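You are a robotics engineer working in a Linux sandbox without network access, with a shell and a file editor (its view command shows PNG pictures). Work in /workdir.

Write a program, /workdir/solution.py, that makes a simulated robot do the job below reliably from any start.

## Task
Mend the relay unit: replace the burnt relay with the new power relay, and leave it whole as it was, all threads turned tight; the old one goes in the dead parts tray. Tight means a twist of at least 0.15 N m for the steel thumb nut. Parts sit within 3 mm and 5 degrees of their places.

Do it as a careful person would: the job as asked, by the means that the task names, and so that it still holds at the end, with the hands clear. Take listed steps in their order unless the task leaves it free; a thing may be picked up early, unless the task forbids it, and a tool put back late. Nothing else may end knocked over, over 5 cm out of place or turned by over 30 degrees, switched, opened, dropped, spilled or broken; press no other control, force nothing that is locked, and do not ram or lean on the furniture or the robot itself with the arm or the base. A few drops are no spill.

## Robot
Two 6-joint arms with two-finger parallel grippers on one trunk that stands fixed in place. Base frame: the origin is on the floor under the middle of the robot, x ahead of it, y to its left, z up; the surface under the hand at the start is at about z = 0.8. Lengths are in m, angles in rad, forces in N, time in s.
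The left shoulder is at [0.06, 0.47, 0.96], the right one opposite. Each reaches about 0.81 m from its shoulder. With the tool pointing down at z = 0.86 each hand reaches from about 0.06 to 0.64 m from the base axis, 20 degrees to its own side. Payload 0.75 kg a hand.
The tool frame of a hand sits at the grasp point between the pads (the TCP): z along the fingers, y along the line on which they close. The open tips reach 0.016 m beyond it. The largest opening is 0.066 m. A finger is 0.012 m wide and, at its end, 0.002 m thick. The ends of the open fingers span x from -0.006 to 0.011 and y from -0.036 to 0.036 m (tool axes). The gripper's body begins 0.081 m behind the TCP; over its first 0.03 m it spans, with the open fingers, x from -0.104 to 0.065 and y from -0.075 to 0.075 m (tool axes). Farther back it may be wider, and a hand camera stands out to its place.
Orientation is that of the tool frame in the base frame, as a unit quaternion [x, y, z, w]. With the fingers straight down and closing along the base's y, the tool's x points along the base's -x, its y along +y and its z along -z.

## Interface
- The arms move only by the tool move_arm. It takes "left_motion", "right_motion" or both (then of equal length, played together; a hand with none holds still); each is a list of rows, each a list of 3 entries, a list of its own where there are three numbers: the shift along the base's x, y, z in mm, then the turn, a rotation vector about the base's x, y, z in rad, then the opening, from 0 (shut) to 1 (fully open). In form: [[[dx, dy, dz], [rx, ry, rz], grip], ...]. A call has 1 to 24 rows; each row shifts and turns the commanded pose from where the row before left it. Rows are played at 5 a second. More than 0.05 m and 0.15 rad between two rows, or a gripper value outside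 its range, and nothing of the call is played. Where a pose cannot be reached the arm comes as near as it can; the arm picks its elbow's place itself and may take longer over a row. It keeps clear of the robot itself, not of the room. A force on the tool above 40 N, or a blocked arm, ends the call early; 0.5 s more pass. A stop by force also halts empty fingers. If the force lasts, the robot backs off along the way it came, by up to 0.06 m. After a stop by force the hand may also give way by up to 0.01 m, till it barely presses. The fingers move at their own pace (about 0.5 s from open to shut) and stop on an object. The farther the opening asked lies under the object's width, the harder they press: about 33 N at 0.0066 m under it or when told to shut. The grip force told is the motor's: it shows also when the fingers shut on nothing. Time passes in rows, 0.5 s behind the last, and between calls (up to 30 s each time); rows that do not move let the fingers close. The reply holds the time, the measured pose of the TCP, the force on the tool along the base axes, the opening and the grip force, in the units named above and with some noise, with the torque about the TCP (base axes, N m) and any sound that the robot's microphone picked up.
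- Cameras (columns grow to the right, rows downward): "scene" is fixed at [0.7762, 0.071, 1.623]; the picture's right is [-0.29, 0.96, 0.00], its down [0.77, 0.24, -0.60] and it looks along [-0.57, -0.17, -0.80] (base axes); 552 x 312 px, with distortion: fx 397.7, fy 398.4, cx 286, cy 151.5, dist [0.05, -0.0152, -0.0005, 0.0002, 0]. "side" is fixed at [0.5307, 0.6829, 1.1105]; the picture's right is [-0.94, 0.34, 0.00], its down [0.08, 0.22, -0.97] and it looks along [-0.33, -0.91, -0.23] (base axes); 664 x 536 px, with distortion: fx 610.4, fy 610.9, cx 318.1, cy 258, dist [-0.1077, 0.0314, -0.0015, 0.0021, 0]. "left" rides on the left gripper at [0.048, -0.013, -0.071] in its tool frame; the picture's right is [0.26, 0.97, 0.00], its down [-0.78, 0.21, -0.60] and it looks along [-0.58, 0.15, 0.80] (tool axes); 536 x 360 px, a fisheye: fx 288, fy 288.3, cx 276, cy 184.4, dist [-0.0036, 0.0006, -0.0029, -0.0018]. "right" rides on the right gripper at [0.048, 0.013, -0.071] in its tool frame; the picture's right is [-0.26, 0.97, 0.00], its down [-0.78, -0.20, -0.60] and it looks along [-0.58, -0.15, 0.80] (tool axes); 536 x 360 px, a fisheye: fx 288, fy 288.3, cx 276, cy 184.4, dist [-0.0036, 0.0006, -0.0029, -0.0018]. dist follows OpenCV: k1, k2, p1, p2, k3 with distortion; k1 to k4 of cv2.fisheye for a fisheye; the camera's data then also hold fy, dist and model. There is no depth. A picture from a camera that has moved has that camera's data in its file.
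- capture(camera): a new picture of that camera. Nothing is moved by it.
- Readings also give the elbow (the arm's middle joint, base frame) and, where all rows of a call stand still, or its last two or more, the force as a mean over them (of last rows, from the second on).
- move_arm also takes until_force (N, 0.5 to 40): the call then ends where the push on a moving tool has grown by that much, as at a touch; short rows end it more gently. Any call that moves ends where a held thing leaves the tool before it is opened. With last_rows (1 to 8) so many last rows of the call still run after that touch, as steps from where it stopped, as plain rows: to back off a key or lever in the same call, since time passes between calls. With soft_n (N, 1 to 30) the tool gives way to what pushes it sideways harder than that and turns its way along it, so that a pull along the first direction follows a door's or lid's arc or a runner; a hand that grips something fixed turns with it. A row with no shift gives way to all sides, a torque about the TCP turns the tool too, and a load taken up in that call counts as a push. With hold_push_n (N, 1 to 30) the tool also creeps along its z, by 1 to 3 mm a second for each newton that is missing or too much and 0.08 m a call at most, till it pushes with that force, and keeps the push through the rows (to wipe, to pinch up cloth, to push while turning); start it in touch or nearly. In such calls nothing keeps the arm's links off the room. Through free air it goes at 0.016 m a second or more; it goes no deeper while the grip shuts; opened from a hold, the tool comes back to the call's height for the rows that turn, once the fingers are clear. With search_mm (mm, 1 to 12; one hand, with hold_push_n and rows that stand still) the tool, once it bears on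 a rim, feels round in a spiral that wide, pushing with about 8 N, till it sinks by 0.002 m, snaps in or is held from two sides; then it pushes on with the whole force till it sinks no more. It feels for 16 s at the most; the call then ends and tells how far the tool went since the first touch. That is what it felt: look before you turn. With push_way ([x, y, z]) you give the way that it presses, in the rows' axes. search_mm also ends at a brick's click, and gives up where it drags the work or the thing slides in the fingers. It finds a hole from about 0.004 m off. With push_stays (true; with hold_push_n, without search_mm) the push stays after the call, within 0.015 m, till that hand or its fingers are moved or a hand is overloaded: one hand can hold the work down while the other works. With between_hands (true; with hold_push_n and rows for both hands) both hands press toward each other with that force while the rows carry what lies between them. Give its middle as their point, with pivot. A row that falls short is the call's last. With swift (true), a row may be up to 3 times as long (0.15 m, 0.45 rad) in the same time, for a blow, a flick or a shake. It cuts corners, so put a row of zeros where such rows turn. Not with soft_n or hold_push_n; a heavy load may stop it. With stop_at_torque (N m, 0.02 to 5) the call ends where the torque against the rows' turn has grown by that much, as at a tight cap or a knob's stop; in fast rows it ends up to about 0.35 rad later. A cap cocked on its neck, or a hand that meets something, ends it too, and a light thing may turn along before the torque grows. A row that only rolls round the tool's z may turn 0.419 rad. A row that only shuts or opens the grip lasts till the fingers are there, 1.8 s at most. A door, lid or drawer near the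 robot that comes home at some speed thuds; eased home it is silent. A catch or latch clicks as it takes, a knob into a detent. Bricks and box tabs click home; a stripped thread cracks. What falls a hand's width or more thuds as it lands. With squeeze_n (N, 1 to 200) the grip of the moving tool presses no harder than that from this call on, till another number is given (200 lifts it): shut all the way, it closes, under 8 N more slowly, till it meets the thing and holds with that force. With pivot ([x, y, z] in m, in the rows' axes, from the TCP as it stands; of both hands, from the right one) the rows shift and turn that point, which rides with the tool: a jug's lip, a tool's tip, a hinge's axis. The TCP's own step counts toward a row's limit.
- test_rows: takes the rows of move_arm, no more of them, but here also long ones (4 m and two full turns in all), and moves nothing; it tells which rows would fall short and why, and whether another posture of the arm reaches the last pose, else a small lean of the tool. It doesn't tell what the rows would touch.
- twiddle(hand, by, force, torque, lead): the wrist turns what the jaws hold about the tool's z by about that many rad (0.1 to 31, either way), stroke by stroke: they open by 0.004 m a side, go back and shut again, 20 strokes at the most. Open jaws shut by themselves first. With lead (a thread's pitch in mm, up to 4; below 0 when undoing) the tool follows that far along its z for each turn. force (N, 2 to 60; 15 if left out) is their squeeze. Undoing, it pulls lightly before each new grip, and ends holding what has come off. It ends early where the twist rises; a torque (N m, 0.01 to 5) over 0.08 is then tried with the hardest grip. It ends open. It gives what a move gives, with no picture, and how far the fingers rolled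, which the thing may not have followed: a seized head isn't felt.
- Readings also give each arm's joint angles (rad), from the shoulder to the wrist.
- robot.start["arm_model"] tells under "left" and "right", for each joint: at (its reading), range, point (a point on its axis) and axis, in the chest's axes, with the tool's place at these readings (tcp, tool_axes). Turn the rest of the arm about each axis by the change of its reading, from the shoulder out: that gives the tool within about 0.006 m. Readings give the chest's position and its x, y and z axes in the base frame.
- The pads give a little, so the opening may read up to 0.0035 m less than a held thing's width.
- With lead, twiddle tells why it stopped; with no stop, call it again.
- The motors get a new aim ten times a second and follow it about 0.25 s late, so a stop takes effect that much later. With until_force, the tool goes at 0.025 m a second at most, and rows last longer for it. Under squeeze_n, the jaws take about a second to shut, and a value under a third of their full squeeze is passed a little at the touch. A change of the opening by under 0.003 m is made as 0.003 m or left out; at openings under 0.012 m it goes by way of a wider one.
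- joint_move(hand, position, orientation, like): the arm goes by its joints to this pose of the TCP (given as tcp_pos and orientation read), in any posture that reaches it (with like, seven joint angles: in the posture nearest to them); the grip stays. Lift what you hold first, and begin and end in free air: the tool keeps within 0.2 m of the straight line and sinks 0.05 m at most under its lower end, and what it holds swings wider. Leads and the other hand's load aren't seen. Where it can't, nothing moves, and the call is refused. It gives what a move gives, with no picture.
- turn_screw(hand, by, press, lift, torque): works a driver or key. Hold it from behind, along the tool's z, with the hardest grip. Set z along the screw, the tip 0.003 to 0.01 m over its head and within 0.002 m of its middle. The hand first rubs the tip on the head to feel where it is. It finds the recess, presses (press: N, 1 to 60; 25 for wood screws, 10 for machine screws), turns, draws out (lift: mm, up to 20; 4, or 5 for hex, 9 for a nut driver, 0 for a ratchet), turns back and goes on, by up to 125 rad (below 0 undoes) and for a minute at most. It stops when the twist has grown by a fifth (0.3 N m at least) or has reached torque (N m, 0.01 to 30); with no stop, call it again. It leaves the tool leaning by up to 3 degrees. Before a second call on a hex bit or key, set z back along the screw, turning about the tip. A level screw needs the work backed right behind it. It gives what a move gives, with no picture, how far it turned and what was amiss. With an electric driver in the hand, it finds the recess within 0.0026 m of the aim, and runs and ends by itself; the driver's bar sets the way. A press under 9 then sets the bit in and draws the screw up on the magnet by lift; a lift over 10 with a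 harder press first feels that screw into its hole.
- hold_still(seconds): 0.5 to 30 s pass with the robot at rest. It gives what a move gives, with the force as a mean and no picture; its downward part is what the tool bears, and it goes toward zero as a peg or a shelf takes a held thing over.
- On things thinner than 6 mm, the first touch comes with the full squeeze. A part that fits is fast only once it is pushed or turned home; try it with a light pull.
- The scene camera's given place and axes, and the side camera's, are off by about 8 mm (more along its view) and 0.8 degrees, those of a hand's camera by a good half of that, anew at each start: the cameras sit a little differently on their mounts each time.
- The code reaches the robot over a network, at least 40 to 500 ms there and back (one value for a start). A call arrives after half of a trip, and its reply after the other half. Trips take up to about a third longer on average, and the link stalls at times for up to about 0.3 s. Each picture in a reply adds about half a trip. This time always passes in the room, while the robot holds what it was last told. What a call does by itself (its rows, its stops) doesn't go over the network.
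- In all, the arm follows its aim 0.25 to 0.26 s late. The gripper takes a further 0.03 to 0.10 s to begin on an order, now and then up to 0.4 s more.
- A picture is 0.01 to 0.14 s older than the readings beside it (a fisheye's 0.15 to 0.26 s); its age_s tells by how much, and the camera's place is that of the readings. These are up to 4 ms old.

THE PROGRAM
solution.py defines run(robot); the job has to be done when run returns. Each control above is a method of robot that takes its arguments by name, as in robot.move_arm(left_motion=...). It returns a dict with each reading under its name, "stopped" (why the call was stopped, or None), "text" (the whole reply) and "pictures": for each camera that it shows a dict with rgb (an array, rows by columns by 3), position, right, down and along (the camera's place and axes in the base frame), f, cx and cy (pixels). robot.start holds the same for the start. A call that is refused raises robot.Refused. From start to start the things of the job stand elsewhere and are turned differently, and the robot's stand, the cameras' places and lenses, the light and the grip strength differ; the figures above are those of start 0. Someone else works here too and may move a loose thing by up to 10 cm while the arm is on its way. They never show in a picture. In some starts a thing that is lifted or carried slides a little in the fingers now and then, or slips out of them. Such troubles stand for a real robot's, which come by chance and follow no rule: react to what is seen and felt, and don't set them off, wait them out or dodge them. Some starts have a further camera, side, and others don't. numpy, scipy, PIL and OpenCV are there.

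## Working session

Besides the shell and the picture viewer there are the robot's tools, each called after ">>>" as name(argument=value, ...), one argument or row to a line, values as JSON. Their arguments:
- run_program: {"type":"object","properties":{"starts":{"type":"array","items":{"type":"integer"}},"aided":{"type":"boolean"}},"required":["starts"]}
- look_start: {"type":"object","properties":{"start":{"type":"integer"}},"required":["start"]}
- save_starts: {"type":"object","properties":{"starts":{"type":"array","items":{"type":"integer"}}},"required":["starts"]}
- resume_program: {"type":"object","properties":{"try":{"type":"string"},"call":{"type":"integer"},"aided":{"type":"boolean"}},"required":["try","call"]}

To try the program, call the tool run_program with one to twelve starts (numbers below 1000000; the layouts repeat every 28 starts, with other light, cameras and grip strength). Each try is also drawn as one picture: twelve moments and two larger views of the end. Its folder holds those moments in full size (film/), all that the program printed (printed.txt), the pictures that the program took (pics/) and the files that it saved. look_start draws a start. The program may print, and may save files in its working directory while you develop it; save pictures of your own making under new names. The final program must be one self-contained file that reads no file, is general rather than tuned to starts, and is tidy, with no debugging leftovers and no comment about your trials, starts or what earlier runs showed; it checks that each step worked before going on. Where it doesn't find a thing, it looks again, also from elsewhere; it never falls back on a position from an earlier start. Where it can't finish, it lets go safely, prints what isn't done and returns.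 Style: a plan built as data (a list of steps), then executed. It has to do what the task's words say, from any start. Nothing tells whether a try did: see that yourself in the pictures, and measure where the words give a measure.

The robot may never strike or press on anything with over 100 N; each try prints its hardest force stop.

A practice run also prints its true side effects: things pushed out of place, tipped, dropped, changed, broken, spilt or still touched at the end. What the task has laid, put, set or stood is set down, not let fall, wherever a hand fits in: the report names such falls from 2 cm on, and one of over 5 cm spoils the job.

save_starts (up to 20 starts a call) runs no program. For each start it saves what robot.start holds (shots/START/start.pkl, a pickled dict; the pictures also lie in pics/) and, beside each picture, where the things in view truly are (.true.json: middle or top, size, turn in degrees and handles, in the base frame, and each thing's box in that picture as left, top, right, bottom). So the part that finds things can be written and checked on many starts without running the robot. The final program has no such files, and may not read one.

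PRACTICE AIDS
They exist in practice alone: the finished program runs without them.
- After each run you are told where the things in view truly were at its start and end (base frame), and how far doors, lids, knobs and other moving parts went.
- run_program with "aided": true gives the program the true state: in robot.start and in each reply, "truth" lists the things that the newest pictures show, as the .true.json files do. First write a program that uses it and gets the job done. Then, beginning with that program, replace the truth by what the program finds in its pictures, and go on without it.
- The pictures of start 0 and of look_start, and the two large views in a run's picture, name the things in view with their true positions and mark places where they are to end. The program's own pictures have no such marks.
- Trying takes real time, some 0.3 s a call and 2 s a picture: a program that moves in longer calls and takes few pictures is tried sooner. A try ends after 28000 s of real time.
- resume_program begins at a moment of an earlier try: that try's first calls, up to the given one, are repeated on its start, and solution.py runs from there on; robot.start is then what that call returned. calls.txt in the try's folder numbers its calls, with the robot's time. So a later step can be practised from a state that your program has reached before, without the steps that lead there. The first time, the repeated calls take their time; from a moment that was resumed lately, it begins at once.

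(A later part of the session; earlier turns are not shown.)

View /workdir/v/a.png

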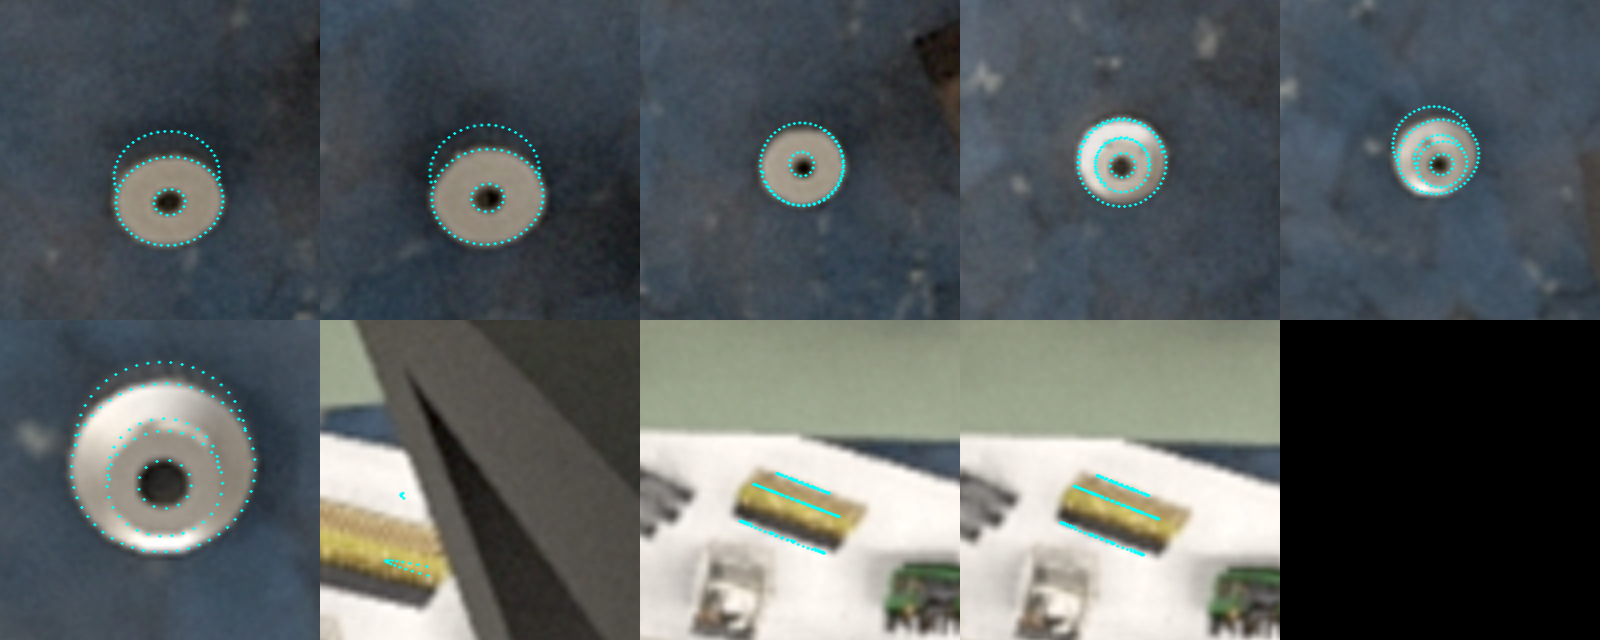

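```bash
cd /workdir; ls; ls src dev; wc -l src/*.py; cat src/a_geom.py src/b_vision.py
```

```text
__pycache__
dev
grid.py
lay.py
lay2.py
mk.sh
mont.py
mont2.py
pics
runs
shots
solution.py
src
start0
v
dev:
an1.py
an10.py
an11.py
an12.py
an13.py
an14.py
an15.py
an16.py
an17.py
an18.py
an19.py
an2.py
an20.py
an21.py
an22.py
an23.py
an24.py
an25.py
an26.py
an27.py
an28.py
an29.py
an3.py
an30.py
an31.py
an32.py
an33.py
an34.py
an35.py
an4.py
an5.py
an6.py
an7.py
an8.py
an9.py
base0.py
bundle.py
dbg.py
e1.py
e10.py
e11.py
e12.py
e13.py
e14.py
e15.py
e16.py
e17.py
e2.py
e20.py
e3.py
e4.py
e5.py
e6.py
e7.py
e8.py
e9.py
ed.py
he005.pkl
kin.py
lib.py
open.pkl
pk.py
plot.py
relay_ref.pkl
res005.pkl
res005b.pkl
src_033
t_nut.py
t_relay.py
truth.py
v0.py
wrap.py
x.py
x_drop.py
x_seat.py

src:
a_geom.py
b_vision.py
b_vision2.py
c_arm.py
d_cal.py
e_hand.py
f_job.py
   91 src/a_geom.py
  460 src/b_vision.py
  141 src/b_vision2.py
  255 src/c_arm.py
   51 src/d_cal.py
  139 src/e_hand.py
  670 src/f_job.py
 1807 total
"""Mends the relay unit: nuts off, cover off, relays swapped, cover on, nuts tight."""
import cv2
import numpy as np
from scipy.ndimage import map_coordinates
from scipy.optimize import least_squares
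from scipy.spatial.transform import Rotation

MM = 0.001
BENCH = 0.8
HANDS = ("right", "left")
UP = np.array([0.0, 0.0, 1.0])
DOWN = np.diag([-1.0, 1.0, -1.0])
inv = np.linalg.inv
norm = np.linalg.norm


class Trouble(Exception):
    """A step did not work."""


# ---------------------------------------------------------------- geometry

def rot(vector):
    return Rotation.from_rotvec(vector).as_matrix()


def rotvec(R):
    return Rotation.from_matrix(R).as_rotvec()


def spin(angle):
    return rot(UP * angle)


def pose(R=np.eye(3), p=(0, 0, 0)):
    T = np.eye(4)
    T[:3, :3], T[:3, 3] = R, p
    return T


def shift(x=0.0, y=0.0, z=0.0):
    return pose(p=(x, y, z))


def apply(T, points):
    return np.asarray(points, float) @ T[:3, :3].T + T[:3, 3]


def unit(v):
    return v / (norm(v, axis=-1, keepdims=True) + 1e-12)


def swing_to(a, b):
    """The least turn that takes direction a to direction b."""
    axis = np.cross(a, b)
    return unit(axis) * np.arctan2(norm(axis), np.dot(a, b))


def wrap(angle, period=2 * np.pi):
    return (angle + period / 2) % period - period / 2


def heading(T):
    return np.arctan2(T[1, 0], T[0, 0])


def gap(A, B):
    """Shift and turn, in base axes, that lead from pose A to pose B."""
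    return np.r_[B[:3, 3] - A[:3, 3], rotvec(B[:3, :3] @ A[:3, :3].T)]


def moved(T, step):
    return pose(rot(step[3:]) @ T[:3, :3], T[:3, 3] + step[:3])


def turned(T, turn):
    return pose(rot(turn) @ T[:3, :3], T[:3, 3])


def levelled(T):
    return pose(spin(heading(T)), T[:3, 3])


def squared(T, *ways):
    """Turns a pose the least so that one of its axes lies along each of these directions."""
    for way in ways:
        along = way @ T[:3, :3]
        nearest = np.abs(along).argmax()
        T = turned(T, swing_to(T[:3, nearest] * np.sign(along[nearest]), way))
    return T


# ---------------------------------------------------------------- pictures

def camera_pose(data):
    axes = np.array([data["right"], data["down"], data["along"]]).T
    return pose(rot(rotvec(axes)), data["position"])


class Picture:
    """A picture with its lens; `pose` is the camera's place in the base frame."""

    def __init__(self, data):
        self.rgb = data["rgb"]
        self.size = np.array(self.rgb.shape[1::-1])
        self.focal = np.array([data["f"], data.get("fy", data["f"])])
        self.centre = np.array([data["cx"], data["cy"]])
        self.dist = np.array(data.get("dist", np.zeros(5)), float)
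        self.fisheye = data.get("model") == "fisheye"
        self.smooth = cv2.GaussianBlur(self.rgb.astype(np.float32), (0, 0), 0.6)
        self.pose = camera_pose(data)
        self.hidden = np.zeros(self.rgb.shape[:2], bool)
        self.grey = np.zeros(3)

    def project(self, points):
        """Pixels of points given in the camera's frame."""
        k, xy, z = self.dist, points[..., :2], points[..., 2:]
        if self.fisheye:
            r = norm(xy, axis=-1, keepdims=True) + 1e-12
            t = np.minimum(np.arctan2(r, z), 1.45)
            s = t * t
            flat = xy / r * t * (1 + s * (k[0] + s * (k[1] + s * (k[2] + s * k[3]))))
        else:
            flat = np.clip(xy / np.maximum(z, 1e-3), -1.2, 1.2)
            s = (flat * flat).sum(-1, keepdims=True)
            skew = 2 * (flat @ k[[3, 2]])[..., None]
            flat = flat * (1 + s * (k[0] + s * (k[1] + s * k[4])) + skew) + s * k[[3, 2]]
        return flat * self.focal + self.centre

    def pixels(self, points):
        """Pixels of points given in the base frame."""
        return self.project(apply(inv(self.pose), points))

    def rays(self, pixels):
        """Directions of pixels, in the camera's frame."""
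        flat = ((np.reshape(pixels, (-1, 2)) - self.centre) / self.focal)[:, None]
        lens = cv2.fisheye if self.fisheye else cv2
        flat = lens.undistortPoints(flat, np.eye(3), self.dist)[:, 0]
        return unit(np.c_[flat, np.ones(len(flat))])

    def on_level(self, pixels, z):
        """Where these pixels meet the level plane at height z."""
        rays, eye = self.rays(pixels) @ self.pose[:3, :3].T, self.pose[:3, 3]
        return eye + rays * (z - eye[2]) / np.minimum(rays[:, 2:], -0.02)

    def inside(self, pixels, margin=4):
        ok = ((pixels > margin) & (pixels < self.size - 1 - margin)).all(-1)
        return ok & ~self.pick(self.hidden, pixels)

    def pick(self, image, pixels):
        index = np.clip(np.rint(pixels).astype(int), 0, self.size - 1)
        return image[index[..., 1], index[..., 0]]

    def colours(self, pixels):
        where = [pixels[..., 1], pixels[..., 0]]
        return np.stack([map_coordinates(self.smooth[..., c], where, order=1, mode="nearest")
                         for c in range(3)], -1)

    def edges(self, pixels, normals, reach):
        """Offset and strength of the likeliest edge along each normal."""
        offsets = np.arange(-reach - 1, reach + 1.01, 0.5)
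        lines = pixels[:, None] + normals[:, None] * offsets[:, None]
        across = (normals[:, ::-1] * [-1, 1])[:, None]
        profile = sum(self.colours(lines + across * a) for a in (-1, 0, 1)) / 3
        slope = norm(profile[:, 2:] - profile[:, :-2], axis=2)
        before, here, after, offsets = slope[:, :-2], slope[:, 1:-1], slope[:, 2:], offsets[2:-2]
        merit = np.sqrt(here) * np.exp(-0.5 * (offsets / (0.8 * reach)) ** 2)
        merit *= (here >= before) & (here >= after)
        best = np.arange(len(pixels)), merit.argmax(1)
        bend = np.minimum(before[best] - 2 * here[best] + after[best], -1e-6)
        fine = np.clip(0.25 * (before[best] - after[best]) / bend, -0.5, 0.5)
        return offsets[best[1]] + fine, here[best] * (merit[best] > 0)

    def grain(self, blur):
        """Per pixel, the slope's direction as a complex number of twice its angle; near 1 on a clear edge."""
        slopes = [cv2.Sobel(np.log(self.smooth + 15), cv2.CV_32F, i, 1 - i) / 8 for i in (1, 0)]
        squares = ((slopes[0] + 1j * slopes[1]) ** 2).mean(2)
        squares *= self.inside(np.indices(self.size).T) / (np.abs(squares) + 0.04 ** 2)
        return cv2.GaussianBlur(np.dstack([squares.real, squares.imag]), (0, 0), blur) @ [1, 1j]

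    def silhouette(self, points):
        """Mask of the convex body with these outline points (camera frame)."""
        mask = np.zeros(self.rgb.shape[:2], np.uint8)
        hull = cv2.convexHull(np.rint(self.project(points)).astype(np.int32))
        return cv2.fillConvexPoly(mask, hull, 1)

    def hide(self, points, margin):
        """Masks the convex body with these outline points (base frame)."""
        self.hidden |= grown(self.silhouette(apply(inv(self.pose), points)), margin)

    def balance(self, grey):
        """Takes the colour cast out, given the colours of something grey."""
        self.grey = np.log(np.median(grey, 0) + 3)

    def hues(self, blur):
        """Per pixel: red against blue, green against both, and brightness; all as logarithms."""
        r, g, b = (np.log(cv2.GaussianBlur(self.smooth, (0, 0), blur) + 3) - self.grey).transpose(2, 0, 1)
        return r - b, g - (r + b) / 2, g

    def green(self):
        warm, green, _ = self.hues(1.0)
        return (green > 0.06) & (np.abs(warm) < 0.25) & ~self.hidden

    def orange(self):
        """Orange, or the yellow that glare makes of it."""
        warm, green, _ = self.hues(0.4)
        glare = (warm / 2 + green > 0.12) & (self.smooth[..., 0] > 0.88 * self.smooth[..., 0].max())
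        return (glare | (warm > 0.42) & (warm / 2 - green > 0.16)) & ~self.hidden


def grown(mask, radius):
    disc = cv2.getStructuringElement(cv2.MORPH_ELLIPSE, (2 * radius + 1,) * 2)
    return cv2.dilate(mask.astype(np.uint8), disc) > 0


# ---------------------------------------------------------------- shapes

class Shape:
    """Edge points and convex solids of a thing, in its own frame; drawn in mm."""

    def __init__(self, step=3.0):
        self.step = step
        self.points, self.ways, self.solids = np.zeros((0, 3)), np.zeros((0, 3)), []

    def add(self, points, ways):
        self.points = np.vstack([self.points, points * MM])
        self.ways = np.vstack([self.ways, unit(ways)])
        return self

    def line(self, a, b):
        a, way = np.array(a, float), np.subtract(b, a)
        trim = min(1 / norm(way), 0.25)
        shares = np.linspace(trim, 1 - trim, max(2, int(norm(way) / self.step)))[:, None]
        return self.add(a + shares * way, way + 0 * shares)

    def loop(self, corners):
        for i, corner in enumerate(corners):
            self.line(corners[i - 1], corner)
        return self

    def rect(self, x0, x1, y0, y1, z):
        return self.loop([(x0, y0, z), (x1, y0, z), (x1, y1, z), (x0, y1, z)])

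    def ring(self, x, y, z, radius):
        count = max(12, int(2 * np.pi * radius / min(self.step, 2)))
        a = np.linspace(0, 2 * np.pi, count, endpoint=False)
        spokes = np.c_[np.cos(a), np.sin(a), 0 * a]
        return self.add([x, y, z] + radius * spokes, np.cross(UP, spokes))

    def block(self, x0, x1, y0, y1, z0, z1):
        limits = np.array([x1, y1, z1, -x0, -y0, -z0]) * MM
        self.solids.append((np.vstack([np.eye(3), -np.eye(3)]), limits))
        return self

    def drum(self, x, y, z0, z1, radius):
        a = np.linspace(0, 2 * np.pi, 16, endpoint=False)
        spokes = np.c_[np.cos(a), np.sin(a), 0 * a]
        limits = np.r_[spokes[:, :2] @ [x, y] + radius, z1, -z0] * MM
        self.solids.append((np.vstack([spokes, UP, -UP]), limits))
        return self

    def box(self, x0, x1, y0, y1, z0, z1):
        for x in (x0, x1):
            for y in (y0, y1):
                self.line((x, y, z0), (x, y, z1))
        self.rect(x0, x1, y0, y1, z0).rect(x0, x1, y0, y1, z1)
        return self.block(x0, x1, y0, y1, z0, z1)

    def room(self, points):
        """At least how far each point is from the solids."""
        return np.min([(points @ normals.T - limits).max(1) for normals, limits in self.solids], 0)

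    def resting(self, R, point):
        """The pose with this turn at which the shape's middle is over a point and its lowest edge level with it."""
        points = self.points @ R.T
        return pose(R, point - np.r_[(points.min(0) + points.max(0))[:2] / 2, points[:, 2].min()])

    def seen_from(self, eye):
        seen = np.ones(len(self.points), bool)
        for normals, limits in self.solids:
            room = limits - 0.4 * MM - self.points @ normals.T
            pace = (eye - self.points) @ normals.T
            share = room / np.where(np.abs(pace) < 1e-12, 1e-12, pace)
            enter, leave = np.where(pace < 0, share, 0), np.where(pace >= 0, share, 1)
            seen &= np.maximum(enter.max(1), 0) >= np.minimum(leave.min(1), 1)
        return seen


def outline(picture, shape, T):
    """Visible edge points of a shape at pose T (camera frame): index, pixel, normal."""
    points = apply(T, shape.points)
    pixels = picture.project(points)
    along = picture.project(points + shape.ways @ T[:3, :3].T * 1e-4) - pixels
    seen = np.flatnonzero(shape.seen_from(inv(T)[:3, 3]) & picture.inside(pixels))
    return seen, pixels[seen], unit(along[seen, ::-1] * [1, -1])


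class Fit:
    """A shape's pose fitted to the edges in one or more pictures.

    `views` pairs each picture with its camera's pose in the frame of `guess`;
    `spread` tells how far the guess may be off: shifts, then turns, in the shape's axes.
    """

    def __init__(self, shape, views, guess, spread, reaches=(8, 5, 3, 2, 2)):
        self.pose, self.score, self.count = guess, 0.0, 0
        middle = shift(*shape.points.mean(0))
        prior = 0.25 / np.square(spread)
        for reach in reaches:
            marks = []
            for picture, camera in views:
                seen, pixels, normals = outline(picture, shape, inv(camera) @ self.pose)
                offsets, strength = picture.edges(pixels, normals, reach)
                marks.append((picture, inv(camera), shape.points[seen], normals,
                              pixels + normals * offsets[:, None], np.clip(strength / 8 - 0.4, 0, 1)))
            trust = np.concatenate([mark[5] for mark in marks])
            if len(trust) < 8:
                return
            for turn in range(4):
                misses, J = map(np.concatenate, zip(*[self.misses(middle, *m[:5]) for m in marks]))
                weights = trust / (1 + (misses / max(0.45 * reach * 0.7 ** turn, 0.5)) ** 2) ** 2
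                off = gap(np.eye(4), inv(guess @ middle) @ self.pose @ middle)
                self.information = J.T @ (J * weights[:, None]) + np.diag(prior)
                step = -np.linalg.solve(self.information, J.T @ (weights * misses) + prior * off)
                self.pose = self.pose @ middle @ moved(np.eye(4), step) @ inv(middle)
        self.good = (np.abs(misses) < 1) & (trust > 0.3)
        self.score, self.count = self.good.mean(), self.good.sum()

    def misses(self, middle, picture, to_camera, points, normals, marks):
        T = to_camera @ self.pose
        seen = apply(T, points)
        pixels = picture.project(seen)
        slopes = np.stack([((picture.project(seen + axis * 1e-5) - pixels) * normals).sum(1) / 1e-5
                           for axis in T[:3, :3].T], 1)
        J = np.c_[slopes, np.cross(points - middle[:3, 3], slopes)]
        return ((pixels - marks) * normals).sum(1), J


def best_fit(shape, views, guesses, spread, reaches=(8, 5, 3, 2, 2)):
    return max((Fit(shape, views, guess, spread, reaches) for guess in guesses), key=lambda fit: fit.score)


def finger_edges(width):
    """The sharp edges of both fingers that the hand's camera sees, in the tool frame."""
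    shape = Shape(2.0)
    for side in (-1, 1):
        y, flip = side * width / MM / 2, np.array([1, side, 1])
        near, far = np.array([9.13, y, 16.1]), np.array([-1.37, y, 15.9])
        shape.line(near, far)
        shape.line(near, near + 27 * flip * [0.174, 0.513, -1])
        shape.line(far, far + 37 * flip * [-0.353, 0.096, -1])
    return shape


def finger_mask(picture, mount, width, margin):
    """The pixels that the fingers cover."""
    sections = np.array([[(9.3, 0, 16.2), (9.3, 2, 16.2), (-1.5, 2, 16), (-1.5, 0, 16)],
                         [(16.5, 3.9, -25), (16.5, 22, -25), (-16, 22, -25), (-16, 3.9, -25)],
                         [(25, 10, -66), (25, 45, -66), (-31, 45, -66), (-31, 7.8, -66)]])
    shares, mask = np.linspace(0, 1, 6)[:, None, None, None], 0
    for side in (-1, 1):
        finger = (sections * MM + [0, width / 2, 0]) * [1, side, 1]
        for corners in (finger[:2].reshape(-1, 3), finger[1:].reshape(-1, 3)):
            hull = (corners[:, None] * shares + corners * (1 - shares)).reshape(-1, 3)
            mask = mask | picture.silhouette(apply(inv(mount), hull))
    return grown(mask, margin)


def find_mount(shots, mount):
    """Where the camera sits on its hand, from the fingers in its pictures."""
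    shapes = [finger_edges(shot.width) for shot in shots]
    for span, step, blur in ((18, 2.0, 3.0), (3, 0.75, 1.2)):
        ticks = np.arange(-span, span + 0.01, step) * MM
        tries = np.stack(np.meshgrid(ticks, ticks, ticks), -1).reshape(-1, 3)
        merit = 0
        for shot, shape in zip(shots, shapes):
            grey = np.log(cv2.GaussianBlur(shot.smooth.mean(2), (0, 0), blur) + 15)
            slopes = np.dstack([cv2.Sobel(grey, cv2.CV_32F, 1, 0), cv2.Sobel(grey, cv2.CV_32F, 0, 1)])
            seen, _, normals = outline(shot, shape, inv(mount))
            points = apply(inv(mount), shape.points[seen[::2]]) - (tries @ mount[:3, :3])[:, None]
            across = (shot.pick(slopes, shot.project(points)) * normals[::2]).sum(-1)
            merit = merit + np.minimum(np.abs(across) * blur, 1.5).sum(1)
        mount = shift(*tries[merit.argmax()]) @ mount
    views = [(shot, mount) for shot in shots]
    fit = Fit(shapes[0], views, np.eye(4), [0.003] * 3 + [0.003] * 3, (4, 3, 2, 2))
    return inv(fit.pose) @ mount, fit.score


STUDS = [(-70, 12), (70, 12)]
COMPASS = [(0, 0, 0), (1, 0, 0), (-1, 0, 0), (0, 1, 0), (0, -1, 0)]


def cover_shape(rises=(None, None)):
    """The cover on its base, and on each stud a nut that is undone by this rise, or None."""
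    shape = Shape().box(-90, 90, -60, 60, 24, 85).rect(-22, 22, -50, -38, 85.2)
    shape.rect(-23, 23, -6.2, 6.2, 104.8).rect(-23.5, 23.5, -6.2, 6.2, 85.1)
    shape.block(-23, 23, -6, 6, 85, 104.6).block(-90, 90, -60, 60, 0, 25)
    for (x, y), rise in zip(STUDS, rises):
        if rise is None:
            shape.ring(x, y, 85.1, 4).drum(x, y, 85, 97, 3)
        else:
            top = 99.9 + rise / MM
            shape.ring(x, y, top, 11.6).ring(x, y, top, 3.3).drum(x, y, 85, top, 11.6)
    return shape


def nut_shape():
    shape = Shape(1.5).drum(0, 0, 5, 15, 11.6).drum(0, 0, 0, 5, 7.1)
    for z, radius in ((15, 11.6), (15, 3.4), (4.8, 11.8), (4.8, 7.1), (0, 7.2), (0, 3.3)):
        shape.ring(0, 0, z, radius)
    return shape


def tray_shape():
    shape = Shape().rect(-65, 65, -50, 50, 24).rect(-61.3, 61.3, -46, 46, 24).rect(-61.3, 61.3, -46, 46, 4.8)
    for side in (-1, 1):
        shape.block(*sorted((side * 61.3, side * 65)), -50, 50, 0, 24)
        shape.block(-65, 65, *sorted((side * 46, side * 50)), 0, 24)
    return shape


def blobs(mask, least):
    """The pixels of each patch of a mask, largest first."""
    count, labels, stats, _ = cv2.connectedComponentsWithStats(mask.astype(np.uint8))
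    order = [i for i in np.argsort(-stats[:, 4]) if i and stats[i, 4] >= least]
    return [np.argwhere(labels == i)[:, ::-1].astype(float) for i in order]


def spot_flat(picture, shape, level, near, span, turns):
    """Poses around a rough one at which the shape's edges at this level suit the picture."""
    step = 0.002 if np.ptp(shape.points[:, 0]) > 0.05 else 0.001
    flat = np.flatnonzero((np.abs(shape.points[:, 2] - level) < MM) & (np.abs(shape.ways[:, 2]) < 0.1))
    flat = flat[::len(flat) // 80 + 1]
    rim, reach = int(norm(shape.points[flat, :2], axis=1).max() / step) + 2, int(span / step)
    ticks = np.arange(-reach - rim, reach + rim + 1) * step
    ground = np.stack(np.meshgrid(ticks, ticks, level, indexing="ij"), -1)[:, :, 0] + near[:3, 3]
    pixels = picture.pixels(ground)
    grey = cv2.GaussianBlur(np.log(picture.colours(pixels).mean(2) + 15), (0, 0), 1.0)
    slopes = np.dstack(np.gradient(grey)) * picture.inside(pixels, 8)[..., None]
    slopes /= norm(slopes, axis=2, keepdims=True) + 0.04
    found, side = [], 2 * reach + 1
    for turn in turns:
        R, merit = spin(heading(near) + turn), 0
        for point, way in zip(shape.points[flat] @ R.T, shape.ways[flat] @ R.T):
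            i, j = np.rint(point[:2] / step).astype(int) + rim
            window = slopes[i:i + side, j:j + side]
            merit = merit + np.abs(window @ [way[1], -way[0]]) - np.abs(window @ way[:2])
        for _ in range(3):
            i, j = np.unravel_index(merit.argmax(), merit.shape)
            found.append((merit[i, j], pose(R, ground[i + rim, j + rim] - UP * level)))
            merit[max(i - 5, 0):i + 6, max(j - 5, 0):j + 6] = -np.inf
    return [T for _, T in sorted(found, key=lambda item: -item[0])[:6]]


def spot_tumbled(shots, shape, poses, span, step):
    """Of these poses, each shifted about on the level, those at which the shape's edges best suit the pictures."""
    ticks = np.arange(-span, span + step / 2, step)
    shifts = np.stack(np.meshgrid(ticks, ticks, 0), -1).reshape(-1, 3)
    merits = np.zeros((len(poses), len(shifts)))
    for shot in shots:
        grain = shot.grain(0.4 * step * shot.focal[0] / norm(shot.pose[:3, 3] - poses[0][:3, 3]))
        for merit, T in zip(merits, poses):
            seen = np.flatnonzero(shape.seen_from(apply(inv(T), shot.pose[:3, 3])))
            seen = seen[np.linspace(0, len(seen) - 1, 30).astype(int)]
            points, ways = apply(T, shape.points[seen]), shape.ways[seen] @ T[:3, :3].T
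            along = unit(shot.pixels(points + ways * MM) - shot.pixels(points)) @ [1, 1j]
            merit -= (shot.pick(grain, shot.pixels(points + shifts[:, None])) / along ** 2).real.mean(1)
    return [shift(*shifts[merits[i].argmax()]) @ poses[i] for i in np.argsort(-merits.max(1))[:10]]


def spot_cover(picture, shape, lift=0.0):
    """The cover's pose from the green in a picture, wherever it is; None if it does not show."""
    green = cv2.morphologyEx(picture.green().astype(np.uint8), cv2.MORPH_OPEN, np.ones((3, 3)))
    hull, guesses = Shape(10).box(-90, 90, -60, 60, 24, 85).points, []
    merit = np.where(picture.hidden, 0, green * 2.0 - 1)
    for blob in blobs(green, 150)[:2]:
        x, y, _ = np.median(picture.on_level(blob, BENCH + lift + 0.07), 0)
        for turn in np.radians(np.arange(0, 180, 10)):
            def overlap(place):
                T = inv(picture.pose) @ pose(spin(turn), place)
                return (merit * picture.silhouette(apply(T, hull))).sum()
            place = np.array([x, y, BENCH + lift])
            for stride in (0.024, 0.012, 0.006, 0.003):
                place = max((place + stride * np.array(way) for way in COMPASS), key=overlap)
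            guesses.append((overlap(place), turn, place))
    guesses = [pose(spin(turn + flip), place) for flip in (0, np.pi)
               for _, turn, place in sorted(guesses, key=lambda guess: -guess[0])[:3]]
    spread = [0.01, 0.01, 0.003, 0.01, 0.01, 0.1]
    return best_fit(shape, [(picture, picture.pose)], guesses, spread, (5, 3, 2, 2)) if guesses else None


def align_cover(picture, T):
    """Shifts a rough pose of the cover (camera frame) onto the green in the picture."""
    green = np.where(picture.hidden, 0, picture.green() * 2 - 1).astype(np.float32)[::2, ::2]
    hull, best = Shape(10).box(-90, 90, -60, 60, 24, 85).points, (-np.inf,)
    for scale in (0.92, 0.96, 1, 1.04, 1.08):
        for turn in (-0.14, -0.07, 0, 0.07, 0.14):
            guess = pose(T[:3, :3] @ spin(turn), T[:3, 3] * scale)
            mask = np.zeros(np.add(green.shape, 80), np.uint8)
            corners = np.rint(picture.project(apply(guess, hull)) / 2 + 40).astype(np.int32)
            cv2.fillConvexPoly(mask, cv2.convexHull(corners), 1)
            match = cv2.matchTemplate(mask.astype(np.float32), green, cv2.TM_CCORR)
            _, merit, _, place = cv2.minMaxLoc(match)
            if merit > best[0]:
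                best = merit, guess, 80 - 2 * np.array(place)
    _, guess, pixels = best
    middle = apply(guess, [0, 0, 0.085])
    ray = picture.rays(picture.project(middle) + pixels)[0]
    return pose(rot(np.cross(unit(middle), ray))) @ guess



SOCKETS = [(-48, -28), (0, -28), (48, -28)]


def add_relay(shape, x=0, y=0, z=0, label=True):
    """A relay whose pins end at this place."""
    shape.rect(x - 13.7, x + 13.7, y - 11.8, y + 11.8, z + 45)
    for dx in (-13.8, 13.8):
        for dy in (-11.8, 11.8):
            shape.line((x + dx, y + dy, z + 10), (x + dx, y + dy, z + 44))
    if label:
        shape.rect(x - 11, x + 11, y - 9, y + 9, z + 45.1)
    return shape.block(x - 13.8, x + 13.8, y - 11.8, y + 11.8, z + 9, z + 45)


def relay_shape(label=True):
    shape = add_relay(Shape(1.5), label=label).rect(-14, 14, -12, 12, 9.2).rect(-13.9, 13.9, -11.9, 11.9, 14.2)
    for x in (-7, 7):
        for y in (-8.5, -3.5, 3.5, 8.5):
            shape.line((x, y, 0), (x, y, 9))
    return shape


def open_shape(contents):
    """The unit without its cover; each socket is empty or holds a good or a burnt relay."""
    shape = Shape().rect(-85.1, 85.1, -55.1, 55.1, 29.2).block(-90, 90, -60, 60, 0, 24)
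    shape.rect(-41, 13, 23, 45, 70.6).block(-41, 13, 23, 45, 29, 70.6).block(-30, 2, 15, 53, 35, 63)
    for x in (26, 45):
        shape.ring(x, 34, 57.1, 5.4).drum(x, 34, 29, 57, 7.5)
    for x, y in STUDS:
        shape.drum(x, y, 29, 97, 4)
    for (x, y), content in zip(SOCKETS, contents):
        shape.box(x - 15, x + 15, y - 15, y + 15, 29.2, 41)
        if content != "empty":
            add_relay(shape, x, y, 32, content == "good")
        else:
            for dx in (-7, 7):
                for dy in (-6, 6):
                    shape.rect(x + dx - 1, x + dx + 1, y + dy - 3, y + dy + 3, 41.1)
    return shape
```

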